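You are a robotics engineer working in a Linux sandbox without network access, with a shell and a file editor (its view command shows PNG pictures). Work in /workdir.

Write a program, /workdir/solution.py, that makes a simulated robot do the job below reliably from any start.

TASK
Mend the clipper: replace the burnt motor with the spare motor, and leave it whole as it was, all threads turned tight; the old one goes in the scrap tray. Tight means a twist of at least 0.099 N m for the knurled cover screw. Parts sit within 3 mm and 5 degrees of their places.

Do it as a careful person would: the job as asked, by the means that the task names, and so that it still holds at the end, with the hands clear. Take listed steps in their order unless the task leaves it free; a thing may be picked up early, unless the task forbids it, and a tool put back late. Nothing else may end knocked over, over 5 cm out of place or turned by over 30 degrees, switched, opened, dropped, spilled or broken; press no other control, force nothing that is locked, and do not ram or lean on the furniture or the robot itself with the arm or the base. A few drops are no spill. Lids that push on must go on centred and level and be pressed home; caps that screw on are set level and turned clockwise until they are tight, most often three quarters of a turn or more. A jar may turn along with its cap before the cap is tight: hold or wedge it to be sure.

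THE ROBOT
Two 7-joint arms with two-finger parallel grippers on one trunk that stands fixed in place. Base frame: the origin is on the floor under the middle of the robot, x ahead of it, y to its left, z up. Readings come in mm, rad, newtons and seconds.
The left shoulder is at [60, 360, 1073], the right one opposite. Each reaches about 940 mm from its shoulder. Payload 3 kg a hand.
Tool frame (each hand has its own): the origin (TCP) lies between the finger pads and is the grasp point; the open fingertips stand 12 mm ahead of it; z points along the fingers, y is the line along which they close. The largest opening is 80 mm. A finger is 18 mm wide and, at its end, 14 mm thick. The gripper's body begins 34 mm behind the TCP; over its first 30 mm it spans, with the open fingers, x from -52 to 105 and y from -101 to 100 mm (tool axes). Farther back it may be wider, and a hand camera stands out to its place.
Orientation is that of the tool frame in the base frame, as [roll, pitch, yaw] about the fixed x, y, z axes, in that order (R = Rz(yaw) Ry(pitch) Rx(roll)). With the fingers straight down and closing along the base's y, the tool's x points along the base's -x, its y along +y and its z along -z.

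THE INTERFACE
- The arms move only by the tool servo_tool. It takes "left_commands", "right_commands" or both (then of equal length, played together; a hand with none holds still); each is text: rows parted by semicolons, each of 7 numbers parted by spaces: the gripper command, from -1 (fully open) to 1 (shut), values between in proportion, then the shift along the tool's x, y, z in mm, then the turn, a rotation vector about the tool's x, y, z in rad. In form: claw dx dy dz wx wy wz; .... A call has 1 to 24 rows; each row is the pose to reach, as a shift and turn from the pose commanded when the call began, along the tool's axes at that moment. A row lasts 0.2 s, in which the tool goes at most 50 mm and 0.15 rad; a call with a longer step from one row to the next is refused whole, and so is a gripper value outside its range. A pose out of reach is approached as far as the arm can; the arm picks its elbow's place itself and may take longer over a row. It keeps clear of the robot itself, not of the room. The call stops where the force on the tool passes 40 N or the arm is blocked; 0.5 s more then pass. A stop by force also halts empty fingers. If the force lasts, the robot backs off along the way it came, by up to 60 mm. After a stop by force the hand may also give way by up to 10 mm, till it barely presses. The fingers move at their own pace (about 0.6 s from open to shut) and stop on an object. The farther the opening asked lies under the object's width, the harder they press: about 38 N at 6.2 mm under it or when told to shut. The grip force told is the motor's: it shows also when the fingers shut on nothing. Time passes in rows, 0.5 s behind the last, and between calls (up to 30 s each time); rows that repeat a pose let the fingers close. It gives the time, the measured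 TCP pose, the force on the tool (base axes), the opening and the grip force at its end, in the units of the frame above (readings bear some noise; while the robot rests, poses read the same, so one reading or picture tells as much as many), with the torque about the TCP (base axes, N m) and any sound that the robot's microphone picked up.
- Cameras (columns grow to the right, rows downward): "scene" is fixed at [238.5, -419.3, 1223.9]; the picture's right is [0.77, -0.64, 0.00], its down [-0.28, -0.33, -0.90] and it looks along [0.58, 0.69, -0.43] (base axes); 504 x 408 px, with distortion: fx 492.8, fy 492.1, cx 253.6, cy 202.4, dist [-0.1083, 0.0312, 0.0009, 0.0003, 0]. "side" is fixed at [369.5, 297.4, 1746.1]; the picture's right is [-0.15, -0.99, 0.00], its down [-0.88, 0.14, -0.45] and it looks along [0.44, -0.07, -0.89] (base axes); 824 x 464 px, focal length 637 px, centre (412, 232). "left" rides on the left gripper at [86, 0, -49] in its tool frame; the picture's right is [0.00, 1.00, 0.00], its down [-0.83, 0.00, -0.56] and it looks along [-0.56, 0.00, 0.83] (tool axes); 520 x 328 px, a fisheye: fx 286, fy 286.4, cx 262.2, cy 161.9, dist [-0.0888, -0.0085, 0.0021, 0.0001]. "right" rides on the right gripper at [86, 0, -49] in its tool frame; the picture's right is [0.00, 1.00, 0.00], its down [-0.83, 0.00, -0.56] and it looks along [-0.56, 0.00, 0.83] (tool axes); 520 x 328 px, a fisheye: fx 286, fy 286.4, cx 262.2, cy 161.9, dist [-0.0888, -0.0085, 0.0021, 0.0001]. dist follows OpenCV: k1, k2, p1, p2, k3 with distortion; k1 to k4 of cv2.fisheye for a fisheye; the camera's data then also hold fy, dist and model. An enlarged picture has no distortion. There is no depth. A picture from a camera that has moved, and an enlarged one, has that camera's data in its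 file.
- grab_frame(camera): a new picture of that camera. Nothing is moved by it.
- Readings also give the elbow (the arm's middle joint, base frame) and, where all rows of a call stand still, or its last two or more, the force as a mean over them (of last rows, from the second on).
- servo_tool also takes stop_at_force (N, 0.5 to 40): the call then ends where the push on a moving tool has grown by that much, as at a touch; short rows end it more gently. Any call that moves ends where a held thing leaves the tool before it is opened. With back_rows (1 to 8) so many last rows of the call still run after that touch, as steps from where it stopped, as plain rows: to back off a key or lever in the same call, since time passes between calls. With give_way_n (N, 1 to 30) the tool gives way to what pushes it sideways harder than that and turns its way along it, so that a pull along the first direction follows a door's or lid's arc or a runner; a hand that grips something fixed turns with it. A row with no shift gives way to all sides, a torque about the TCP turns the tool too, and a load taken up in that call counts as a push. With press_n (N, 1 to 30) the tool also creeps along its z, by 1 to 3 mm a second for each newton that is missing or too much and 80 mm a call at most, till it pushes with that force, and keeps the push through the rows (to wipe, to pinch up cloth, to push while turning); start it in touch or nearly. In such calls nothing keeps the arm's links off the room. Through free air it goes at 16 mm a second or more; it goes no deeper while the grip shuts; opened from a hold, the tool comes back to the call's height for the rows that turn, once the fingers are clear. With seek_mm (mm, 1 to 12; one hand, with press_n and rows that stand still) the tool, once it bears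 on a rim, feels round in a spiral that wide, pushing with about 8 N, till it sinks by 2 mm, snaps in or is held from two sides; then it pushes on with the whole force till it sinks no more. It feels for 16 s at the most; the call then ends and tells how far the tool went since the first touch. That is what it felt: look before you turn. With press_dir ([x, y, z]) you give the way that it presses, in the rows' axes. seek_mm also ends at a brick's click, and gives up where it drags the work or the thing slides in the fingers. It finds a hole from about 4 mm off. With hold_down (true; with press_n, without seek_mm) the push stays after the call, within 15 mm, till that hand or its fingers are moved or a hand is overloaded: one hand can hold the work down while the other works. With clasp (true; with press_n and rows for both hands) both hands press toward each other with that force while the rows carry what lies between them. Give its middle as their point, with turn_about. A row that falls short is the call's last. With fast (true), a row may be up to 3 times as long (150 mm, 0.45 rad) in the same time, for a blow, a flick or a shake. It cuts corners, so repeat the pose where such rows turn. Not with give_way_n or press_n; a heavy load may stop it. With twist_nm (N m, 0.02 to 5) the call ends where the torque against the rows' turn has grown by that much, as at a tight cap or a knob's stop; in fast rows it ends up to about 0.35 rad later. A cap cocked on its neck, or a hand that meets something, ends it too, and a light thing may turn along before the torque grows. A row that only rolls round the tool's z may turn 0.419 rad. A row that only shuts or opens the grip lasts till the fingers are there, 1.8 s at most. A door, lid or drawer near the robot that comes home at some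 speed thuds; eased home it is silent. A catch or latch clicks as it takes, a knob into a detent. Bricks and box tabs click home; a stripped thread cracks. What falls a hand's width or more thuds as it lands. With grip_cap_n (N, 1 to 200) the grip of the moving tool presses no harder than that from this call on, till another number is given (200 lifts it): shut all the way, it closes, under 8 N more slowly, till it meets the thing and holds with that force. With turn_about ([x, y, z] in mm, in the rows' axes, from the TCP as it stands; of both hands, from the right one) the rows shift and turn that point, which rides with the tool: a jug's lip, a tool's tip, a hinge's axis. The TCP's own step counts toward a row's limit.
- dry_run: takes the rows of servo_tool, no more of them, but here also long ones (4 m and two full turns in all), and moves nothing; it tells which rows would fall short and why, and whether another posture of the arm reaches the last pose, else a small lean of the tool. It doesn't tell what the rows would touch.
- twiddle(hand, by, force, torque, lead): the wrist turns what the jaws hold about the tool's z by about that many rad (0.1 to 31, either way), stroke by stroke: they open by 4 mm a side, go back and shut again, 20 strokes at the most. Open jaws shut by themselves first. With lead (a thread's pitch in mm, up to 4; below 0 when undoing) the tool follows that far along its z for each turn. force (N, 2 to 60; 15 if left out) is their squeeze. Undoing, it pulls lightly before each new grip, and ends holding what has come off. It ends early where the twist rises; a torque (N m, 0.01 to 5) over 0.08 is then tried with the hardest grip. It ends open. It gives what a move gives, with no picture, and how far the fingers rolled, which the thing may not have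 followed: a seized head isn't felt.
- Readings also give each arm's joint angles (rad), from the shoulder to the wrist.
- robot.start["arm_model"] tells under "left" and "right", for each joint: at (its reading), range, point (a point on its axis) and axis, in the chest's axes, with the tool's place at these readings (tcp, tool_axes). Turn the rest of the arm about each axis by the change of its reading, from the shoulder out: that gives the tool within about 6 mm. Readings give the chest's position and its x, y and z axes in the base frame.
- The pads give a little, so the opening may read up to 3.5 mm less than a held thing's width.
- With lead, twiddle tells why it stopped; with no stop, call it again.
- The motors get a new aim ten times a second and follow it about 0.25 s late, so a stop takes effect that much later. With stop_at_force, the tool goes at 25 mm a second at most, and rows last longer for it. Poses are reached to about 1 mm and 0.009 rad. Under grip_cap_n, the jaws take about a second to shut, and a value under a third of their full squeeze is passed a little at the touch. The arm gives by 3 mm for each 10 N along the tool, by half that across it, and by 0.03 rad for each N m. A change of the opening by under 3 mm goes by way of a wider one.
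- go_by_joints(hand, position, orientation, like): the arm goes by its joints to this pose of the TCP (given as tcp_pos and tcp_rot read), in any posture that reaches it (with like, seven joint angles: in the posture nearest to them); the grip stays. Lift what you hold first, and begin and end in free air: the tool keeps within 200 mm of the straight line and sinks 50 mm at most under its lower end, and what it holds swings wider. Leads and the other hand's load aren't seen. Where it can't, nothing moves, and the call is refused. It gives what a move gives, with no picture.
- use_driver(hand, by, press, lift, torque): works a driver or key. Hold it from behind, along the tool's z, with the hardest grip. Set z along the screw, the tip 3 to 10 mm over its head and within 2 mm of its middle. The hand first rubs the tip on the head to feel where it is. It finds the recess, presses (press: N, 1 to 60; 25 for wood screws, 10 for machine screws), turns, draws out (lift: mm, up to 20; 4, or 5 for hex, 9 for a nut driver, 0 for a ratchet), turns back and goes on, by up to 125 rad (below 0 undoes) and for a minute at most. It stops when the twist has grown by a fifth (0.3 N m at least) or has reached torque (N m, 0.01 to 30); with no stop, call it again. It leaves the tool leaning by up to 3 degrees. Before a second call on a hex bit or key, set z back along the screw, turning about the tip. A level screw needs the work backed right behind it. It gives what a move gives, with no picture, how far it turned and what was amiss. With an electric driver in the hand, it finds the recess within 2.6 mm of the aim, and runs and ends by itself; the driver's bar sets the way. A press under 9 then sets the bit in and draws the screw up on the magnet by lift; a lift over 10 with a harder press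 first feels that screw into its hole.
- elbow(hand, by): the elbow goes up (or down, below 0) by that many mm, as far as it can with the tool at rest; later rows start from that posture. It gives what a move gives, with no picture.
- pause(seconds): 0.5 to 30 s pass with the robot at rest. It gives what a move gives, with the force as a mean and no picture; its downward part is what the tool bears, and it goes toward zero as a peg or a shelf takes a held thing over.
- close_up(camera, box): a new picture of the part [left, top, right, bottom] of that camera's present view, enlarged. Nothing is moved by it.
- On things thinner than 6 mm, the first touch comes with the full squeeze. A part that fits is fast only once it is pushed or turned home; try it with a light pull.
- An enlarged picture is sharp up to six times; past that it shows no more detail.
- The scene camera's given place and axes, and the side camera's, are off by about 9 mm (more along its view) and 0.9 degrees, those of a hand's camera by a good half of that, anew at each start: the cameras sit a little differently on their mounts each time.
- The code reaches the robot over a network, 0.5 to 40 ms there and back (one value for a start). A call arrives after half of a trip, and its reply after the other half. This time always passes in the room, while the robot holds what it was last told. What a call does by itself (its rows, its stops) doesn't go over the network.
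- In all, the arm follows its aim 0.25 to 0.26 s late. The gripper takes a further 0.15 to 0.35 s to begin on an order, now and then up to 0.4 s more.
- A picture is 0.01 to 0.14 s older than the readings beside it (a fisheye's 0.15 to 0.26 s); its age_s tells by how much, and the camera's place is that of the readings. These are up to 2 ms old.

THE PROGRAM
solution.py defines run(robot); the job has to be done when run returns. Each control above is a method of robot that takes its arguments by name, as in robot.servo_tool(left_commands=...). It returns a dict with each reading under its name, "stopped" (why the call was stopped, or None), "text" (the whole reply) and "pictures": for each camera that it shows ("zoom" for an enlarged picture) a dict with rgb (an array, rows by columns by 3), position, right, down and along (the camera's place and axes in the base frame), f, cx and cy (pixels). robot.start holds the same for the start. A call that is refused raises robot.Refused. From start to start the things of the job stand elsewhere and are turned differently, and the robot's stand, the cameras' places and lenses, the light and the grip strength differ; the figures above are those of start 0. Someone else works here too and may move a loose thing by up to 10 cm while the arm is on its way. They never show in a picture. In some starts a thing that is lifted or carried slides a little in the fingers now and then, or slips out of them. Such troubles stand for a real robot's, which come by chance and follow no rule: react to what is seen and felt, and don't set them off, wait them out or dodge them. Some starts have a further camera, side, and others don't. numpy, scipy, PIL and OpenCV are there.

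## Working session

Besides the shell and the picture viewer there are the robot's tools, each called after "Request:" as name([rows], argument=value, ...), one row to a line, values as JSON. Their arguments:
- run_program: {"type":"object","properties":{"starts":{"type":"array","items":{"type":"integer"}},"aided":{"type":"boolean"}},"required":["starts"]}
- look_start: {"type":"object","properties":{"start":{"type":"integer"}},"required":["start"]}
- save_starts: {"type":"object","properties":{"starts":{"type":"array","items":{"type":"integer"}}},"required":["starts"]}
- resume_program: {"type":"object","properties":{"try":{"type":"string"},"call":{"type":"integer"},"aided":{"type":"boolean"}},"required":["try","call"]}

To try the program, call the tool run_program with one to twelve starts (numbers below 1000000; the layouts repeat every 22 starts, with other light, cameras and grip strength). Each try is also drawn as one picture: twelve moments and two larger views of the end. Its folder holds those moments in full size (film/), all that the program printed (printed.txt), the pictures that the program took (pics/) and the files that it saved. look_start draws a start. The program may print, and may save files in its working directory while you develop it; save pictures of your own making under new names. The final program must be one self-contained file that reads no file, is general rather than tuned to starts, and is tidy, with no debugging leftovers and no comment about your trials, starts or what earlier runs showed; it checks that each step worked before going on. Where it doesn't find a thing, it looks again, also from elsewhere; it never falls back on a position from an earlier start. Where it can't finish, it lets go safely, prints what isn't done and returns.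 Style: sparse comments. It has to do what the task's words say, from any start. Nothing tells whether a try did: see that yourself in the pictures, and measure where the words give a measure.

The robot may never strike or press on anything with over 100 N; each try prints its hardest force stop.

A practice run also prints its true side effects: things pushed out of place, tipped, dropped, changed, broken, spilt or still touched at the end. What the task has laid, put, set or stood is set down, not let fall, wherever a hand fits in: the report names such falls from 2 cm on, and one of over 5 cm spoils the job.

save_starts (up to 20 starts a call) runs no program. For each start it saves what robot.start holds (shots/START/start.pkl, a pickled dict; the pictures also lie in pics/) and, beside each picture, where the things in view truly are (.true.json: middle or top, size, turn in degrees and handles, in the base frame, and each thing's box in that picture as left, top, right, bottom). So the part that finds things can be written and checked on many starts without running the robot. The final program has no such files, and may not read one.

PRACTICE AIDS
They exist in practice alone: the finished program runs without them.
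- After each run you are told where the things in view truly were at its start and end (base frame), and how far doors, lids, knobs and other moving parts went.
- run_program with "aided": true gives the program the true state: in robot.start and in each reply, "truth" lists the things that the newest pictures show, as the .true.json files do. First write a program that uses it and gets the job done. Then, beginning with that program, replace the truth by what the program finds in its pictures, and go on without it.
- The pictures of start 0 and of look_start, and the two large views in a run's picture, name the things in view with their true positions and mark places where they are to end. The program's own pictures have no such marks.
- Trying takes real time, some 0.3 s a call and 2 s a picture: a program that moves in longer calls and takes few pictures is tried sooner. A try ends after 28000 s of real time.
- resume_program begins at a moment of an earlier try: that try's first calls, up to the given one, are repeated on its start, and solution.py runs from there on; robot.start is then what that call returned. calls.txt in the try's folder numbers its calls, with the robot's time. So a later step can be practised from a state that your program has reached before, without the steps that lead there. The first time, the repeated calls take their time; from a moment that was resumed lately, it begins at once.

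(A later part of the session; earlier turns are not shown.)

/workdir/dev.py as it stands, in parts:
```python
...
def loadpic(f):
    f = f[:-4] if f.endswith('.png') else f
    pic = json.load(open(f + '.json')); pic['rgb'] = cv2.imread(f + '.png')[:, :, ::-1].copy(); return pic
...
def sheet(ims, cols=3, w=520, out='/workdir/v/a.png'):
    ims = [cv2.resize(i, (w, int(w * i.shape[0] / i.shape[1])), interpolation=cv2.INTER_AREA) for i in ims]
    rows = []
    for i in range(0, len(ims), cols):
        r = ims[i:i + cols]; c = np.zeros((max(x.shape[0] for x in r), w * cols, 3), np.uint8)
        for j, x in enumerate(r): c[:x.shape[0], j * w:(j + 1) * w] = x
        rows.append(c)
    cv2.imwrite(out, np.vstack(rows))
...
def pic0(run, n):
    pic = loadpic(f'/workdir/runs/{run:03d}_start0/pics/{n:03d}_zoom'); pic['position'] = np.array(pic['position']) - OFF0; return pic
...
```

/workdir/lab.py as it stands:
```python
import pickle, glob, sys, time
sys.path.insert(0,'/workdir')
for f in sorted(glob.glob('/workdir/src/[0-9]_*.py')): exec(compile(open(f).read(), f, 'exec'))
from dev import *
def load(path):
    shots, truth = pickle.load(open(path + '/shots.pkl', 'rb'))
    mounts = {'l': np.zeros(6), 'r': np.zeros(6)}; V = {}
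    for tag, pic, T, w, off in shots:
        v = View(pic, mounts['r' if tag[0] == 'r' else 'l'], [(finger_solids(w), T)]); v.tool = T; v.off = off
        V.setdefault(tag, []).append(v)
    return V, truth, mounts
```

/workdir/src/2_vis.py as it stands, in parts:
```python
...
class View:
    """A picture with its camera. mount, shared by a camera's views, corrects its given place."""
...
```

View /workdir/v/a.png

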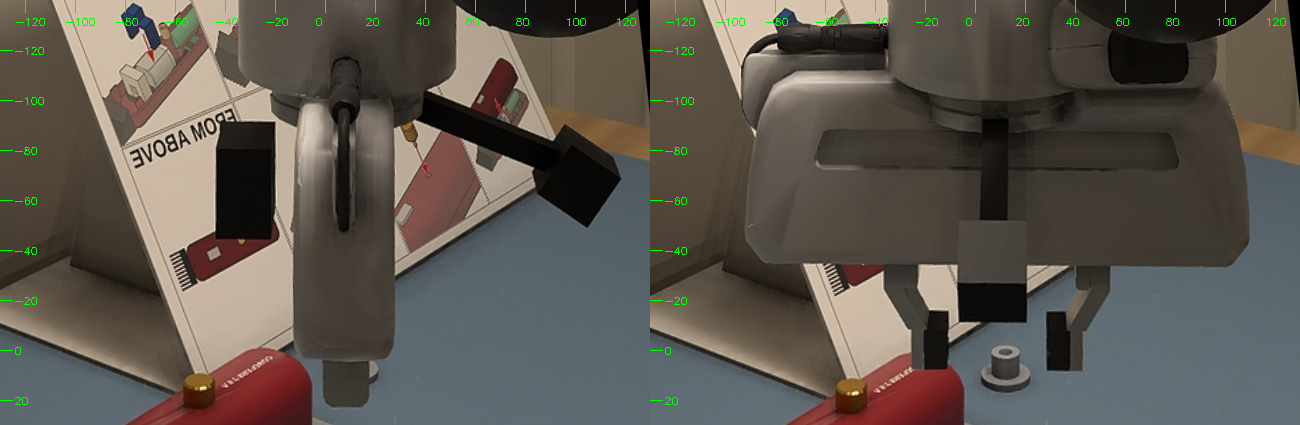

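```bash
cd /workdir
grep -v "^   T" runs/015_start0/printed.txt | head -24 | cut -c1-190; echo; grep -v "^   T" runs/014_start0/printed.txt | head -30 | cut -c1-170; echo; grep -v "^   T" runs/019_start0/printed.txt | cut -c1-330 | tail -12
```

```text
twist    p=[790.2 205.6 779.5] e=[ 0.  -0.1  0. ] F=[-0.1, -0.2, 3.4] M=[-0.14, -0.14, -0.75] w=34.2  
up       p=[790.3 205.7 779.6] e=[ 0.1  0.  -0.6] F=[-1.98, -1.44, 1.64] M=[-0.15, -0.11, -0.75] w=34.2  
up       p=[790.4 205.7 779.6] e=[ 0.2  0.  -1.3] F=[-5.25, -0.11, 2.13] M=[-0.12, -0.04, -0.74] w=34.2  
up       p=[790.4 205.7 779.7] e=[ 0.2  0.  -1.9] F=[-4.04, -0.05, 0.31] M=[-0.16, -0.03, -0.75] w=34.2  
up       p=[790.4 205.6 779.7] e=[ 0.2 -0.1 -2.6] F=[-2.09, 1.03, -2.99] M=[-0.11, 0.0, -0.73] w=34.2  
up       p=[790.4 205.6 779.8] e=[ 0.2 -0.1 -3.2] F=[-2.01, 0.86, -3.13] M=[-0.07, 0.0, -0.76] w=34.2  
up       p=[791.4 205.  783.2] e=[ 1.2 -0.7 -0.5] F=[-0.05, 0.53, 0.31] M=[0.03, 0.02, -0.03] w=34.2  
untw     p=[791.1 205.9 784.5] e=[ 0.9  0.2 -1.2] F=[0.18, 0.37, -0.03] M=[0.02, -0.02, -0.02] w=34.2  
high     p=[792.6 205.9 829. ] e=[ 2.4  0.2 -1.7] F=[0.15, 0.07, -0.07] M=[-0.01, 0.02, -0.01] w=34.2  
pose 0 [792.6, 205.9, 829.0] [3.134, 0.002, -1.569]
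down     p=[700.7 120.2 767.4] e=[0. 0. 0.] F=None M=[0.01, 0.0, 0.0] w=34.2 stopped in row 3 (left hand): the force on the tool changed by as much as was asked; the commanded pose now lies 
at       p=[791.3 172.4 776.6] e=[ 0.8  0.1 -0.4] F=None M=[-0.01, -0.01, 0.01] w=38.2  
shut     p=[791.1 172.4 776.7] e=[ 0.6  0.1 -0.3] F=[-0.9, 0.21, 0.35] M=[0.05, 0.0, -0.02] w=25.3  
pose 1 [791.1, 172.4, 776.7] [-3.14, 0.005, -1.571]
twist    p=[791.  172.4 776.7] e=[ 0.5  0.1 -0.3] F=[-1.46, 0.43, 1.92] M=[0.01, 0.03, -0.03] w=25.3  
up       p=[791.  172.4 776.7] e=[ 0.5  0.1 -1. ] F=[-0.2, 0.0, 0.21] M=[-0.02, 0.01, 0.01] w=25.3  
up       p=[790.8 172.3 777.4] e=[ 0.3  0.  -1. ] F=[-0.3, 0.26, -0.08] M=[0.01, -0.02, -0.02] w=25.3  
up       p=[790.8 172.5 778.8] e=[ 0.3  0.2 -0.3] F=[0.12, 0.21, 0.08] M=[0.0, -0.01, -0.02] w=25.3  
up       p=[791.1 172.3 779.9] e=[0.6 0.  0.1] F=[-0.11, -0.03, -0.09] M=[0.0, -0.03, -0.03] w=25.3  
up       p=[791.  172.3 779.8] e=[ 0.5  0.  -0.7] F=[0.09, 0.24, -0.19] M=[0.0, -0.01, 0.01] w=25.3  
up       p=[790.7 172.5 780.5] e=[ 0.2  0.2 -0.7] F=[0.08, -0.22, 0.09] M=[-0.02, -0.02, 0.01] w=25.3  
up       p=[791.  172.5 781.6] e=[ 0.5  0.2 -0.3] F=[-0.12, -0.02, -0.09] M=[-0.01, 0.01, 0.02] w=25.3  
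untw     p=[790.9 172.5 783.6] e=[ 0.4  0.2 -0.3] F=[-0.29, 0.04, -0.27] M=[-0.02, 0.01, -0.02] w=25.3  
high     p=[791.2 172.  829.5] e=[ 0.7 -0.3  0.6] F=[0.15, -0.05, -0.11] M=[0.0, -0.01, 0.02] w=25.3  

down     p=[790.7 205.8 780.8] e=[0.2 0.  2.2] F=[-4.3, -1.58, 0.11] M=[-0.08, 0.08, 0.0] w=34.0  
side     p=[789.3 205.4 780. ] e=[ 1.8 -0.4  1.4] F=[3.11, 0.61, -0.71] M=[0.01, -0.03, 0.01] w=34.0  
side     p=[789.2 205.4 780.1] e=[ 2.7 -0.4  1.5] F=[6.36, -0.11, -1.69] M=[0.01, -0.12, 0.0] w=34.0  
up       p=[789.2 205.4 780.2] e=[ 2.7 -0.4  0.6] F=[7.37, -0.08, -3.34] M=[-0.03, -0.23, -0.04] w=34.0  
up       p=[786.7 205.3 782.5] e=[ 0.2 -0.5  1.9] F=[1.48, -0.12, -0.2] M=[-0.03, -0.01, 0.0] w=34.0  
up       p=[786.9 205.4 783.2] e=[ 0.4 -0.4  1.6] F=[0.53, 0.12, -0.1] M=[-0.01, -0.04, 0.02] w=34.0  
up       p=[787.1 205.3 784.3] e=[ 0.6 -0.5  1.7] F=[0.33, -0.16, 0.04] M=[0.01, -0.01, 0.01] w=34.0  
up       p=[787.1 205.3 784.3] e=[ 0.6 -0.5  0.7] F=[0.43, -0.19, 0.2] M=[0.01, -0.01, 0.0] w=34.0  
       motor clamp [787.0, 205.0, 775.0] [14.0, 35.0, 32.0] -90.0 0 [759.0, 791.0]
       hair clipper body [790.0, 206.0, 768.0] [199.0, 46.0, 36.0] -90.0 0 [750.0, 786.0]
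back     p=[790.7 205.3 779.3] e=[ 0.2 -0.5  0.7] F=[-2.02, -0.81, 1.19] M=[-0.01, 0.04, -0.03] w=34.0  
rear     p=[790.4 205.9 780. ] e=[-0.1 -2.9  1.4] F=[-0.07, -6.32, -1.49] M=[-0.14, 0.01, 0.03] w=34.0  
rear     p=[790.4 205.8 779.8] e=[-0.1 -4.   1.2] F=[-0.07, -6.53, -0.77] M=[-0.04, -0.01, 0.05] w=34.0  
up       p=[789.9 205.9 780.3] e=[-0.6 -3.9  0.7] F=[1.35, -7.38, -1.51] M=[-0.18, -0.01, 0.01] w=34.0  
up       p=[790.1 205.9 780.4] e=[-0.4 -3.9 -0.2] F=[0.82, -6.58, -1.92] M=[-0.19, 0.0, -0.01] w=34.0  
up       p=[790.  205.9 780.4] e=[-0.5 -3.9 -1.2] F=[0.72, -6.38, -1.57] M=[-0.16, 0.01, 0.02] w=34.0  
up       p=[790.1 206.  780.7] e=[-0.4 -3.8 -1.9] F=[0.66, -6.59, -2.86] M=[-0.27, -0.06, 0.0] w=34.0  
up       p=[789.8 206.1 781.4] e=[-0.7 -3.7 -2.2] F=[1.31, -6.44, -3.74] M=[-0.37, 0.0, -0.04] w=34.0  
       motor clamp [790.0, 206.0, 772.0] [14.0, 35.0, 32.0] -90.0 1 [756.0, 788.0]
       hair clipper body [790.0, 206.0, 770.0] [199.0, 46.0, 36.0] -90.0 1 [750.0, 790.0]
back     p=[790.8 205.6 779.4] e=[ 0.3 -0.2  0.8] F=[-0.9, -2.52, -0.77] M=[-0.02, 0.01, -0.01] w=34.0  
twist    p=[790.4 205.4 779.4] e=[-0.1 -0.4  0.8] F=[-1.9, -0.03, 0.1] M=[-0.19, -0.01, -0.57] w=34.0  
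twist    p=[790.5 205.4 779.4] e=[ 0.  -0.4  0.8] F=[-3.86, 1.68, 0.64] M=[-0.06, -0.01, -1.01] w=33.9  
up       p=[790.5 205.4 779.4] e=[ 0.  -0.4 -0.2] F=[-2.75, 1.4, -0.46] M=[-0.06, 0.05, -1.06] w=33.9  
up       p=[791.2 205.3 781.3] e=[ 0.7 -0.5  0.7] F=[-1.58, 1.23, -0.78] M=[0.05, -0.02, -0.12] w=33.9  
up       p=[791.  205.3 781.8] e=[ 0.5 -0.5  0.2] F=[-0.06, 0.11, -1.49] M=[-0.01, 0.01, -0.09] w=33.9  
up       p=[791.  205.3 782.9] e=[ 0.5 -0.5  0.3] F=[-0.19, 0.04, -1.59] M=[-0.01, 0.02, -0.07] w=33.9  
up       p=[791.1 205.3 783.2] e=[ 0.6 -0.5 -0.4] F=[-0.28, 0.12, -0.48] M=[-0.02, -0.03, -0.07] w=33.9  
       motor clamp [791.0, 205.0, 773.0] [14.0, 35.0, 32.0] -87.0 0 [758.0, 789.0]
       hair clipper body [790.0, 205.0, 768.0] [199.0, 46.0, 36.0] -90.0 0 [750.0, 786.0]

       knurled cover screw [790.0, 232.0, 791.0] [16.0, 16.0, 21.0] 13.0 1 [781.0, 802.0]
step     p=[789.9 233.  804.6] yaw=-2.037 F=[1.4 1.2 0.2] M=[-0.07, 0.01, 0.05] w=14.5 g=37.9  
       knurled cover screw [790.0, 232.0, 791.0] [16.0, 16.0, 21.0] 10.0 1 [780.0, 801.0]
twist    p=[790.1 232.7 804.2] yaw=-2.04 F=[ 0.5  0.3 -0.1] M=[0.03, 0.01, -0.07] w=14.5 g=38.5 stopped in row 2 (left hand): the torque grew by the amount asked; the commanded pose is now the measured one 
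       knurled cover screw [790.0, 232.0, 790.0] [16.0, 16.0, 21.0] 9.0 0 [780.0, 801.0]
tw       t=665.4 p=[789.9 233.1 805.8] e=[0. 0. 0.] rot=[-3.142, 0.002, -1.747] F=[-0.8 -0.1  0.1] M=[0.0, 0.01, 0.02] w=24.7 g=0.0 stop=the twist at the wrist rose to the torque asked for {'fingers rolled': 0.035, 'strokes': 2}
       knurled cover screw [790.0, 232.0, 790.0] [16.0, 16.0, 21.0] 9.0 0 [780.0, 801.0]
       hair clipper body [790.0, 204.0, 768.0] [199.0, 46.0, 36.0] -90.0 0 [750.0, 786.0]
18.166774034500122
tw       t=673.6 p=[791.1 232.7 805.7] e=[0. 0. 0.] rot=[-3.141, 0.005, -2.744] F=[-0.3 -0.3 -0.2] M=[0.01, -0.02, -0.01] w=24.1 g=0.0 stop=None {'fingers rolled': 0.995, 'strokes': 1}
       knurled cover screw [790.0, 232.0, 790.0] [16.0, 16.0, 21.0] 7.0 0 [780.0, 801.0]
       hair clipper body [790.0, 204.0, 768.0] [199.0, 46.0, 36.0] -90.0 0 [750.0, 786.0]
```

```bash
cd /workdir; cat > /tmp/i1.py <<'E'
from lab import *
ims=[np.clip(255*(pic0(r,n)['rgb'][:,:,::-1]/255.)**(1/1.5),0,255).astype(np.uint8) for r,n in ((11,81),(11,84),(10,26),(15,137),(15,167),(15,186))]
sheet(ims,3,360)
def chroma(v): return np.dstack([v.log[...,0]-v.log[...,1],v.log[...,2]-v.log[...,1],v.log.mean(2)])
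for n,u in ((219,(170,300)),(226,(170,300)),(234,(200,200))):
    c=chroma(View(pic0(15,n),M0)); print(n,np.median(c[u[1]-10:u[1]+10,u[0]-10:u[0]+10].reshape(-1,3),0),np.median(c[480:,400:].reshape(-1,3),0),np.median(c[:40,400:].reshape(-1,3),0))
c=chroma(View(loadpic('runs/021_start0/pics/000_left'),M0)); print(np.median(c[100:140,300:400].reshape(-1,3),0))
E
./py /tmp/i1.py
```

```text
Traceback (most recent call last):
  File "/tmp/i1.py", line 2, in <module>
    ims=[np.clip(255*(pic0(r,n)['rgb'][:,:,::-1]/255.)**(1/1.5),0,255).astype(np.uint8) for r,n in ((11,81),(11,84),(10,26),(15,137),(15,167),(15,186))]
                      ~~~~^^^^^
  File "/workdir/dev.py", line 25, in pic0
    pic = loadpic(f'/workdir/runs/{run:03d}_start0/pics/{n:03d}_zoom'); pic['position'] = np.array(pic['position']) - OFF0; return pic
  File "/workdir/dev.py", line 5, in loadpic
    pic = json.load(open(f + '.json')); pic['rgb'] = cv2.imread(f + '.png')[:, :, ::-1].copy(); return pic
                    ~~~~^^^^^^^^^^^^^
FileNotFoundError: [Errno 2] No such file or directory: '/workdir/runs/010_start0/pics/026_zoom.json'
```

View /workdir/v/a.png

```text
The path /workdir/v/a.png does not exist. Please provide a valid path.
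```

```bash
cd /workdir; sed -i 's/(10,26)/(10,37)/' /tmp/i1.py; ./py /tmp/i1.py
```

```text
219 [-0.23  0.27  4.16] [-0.09  0.03  4.64] [-0.07 -0.02  4.1 ]
226 [ 0.13 -0.23  4.81] [-0.1   0.03  4.64] [-0.09  0.    4.13]
234 [ 0.27 -0.26  3.58] [-0.09  0.02  4.55] [-0.09  0.02  4.46]
[ 0.17 -0.29  4.28]
```

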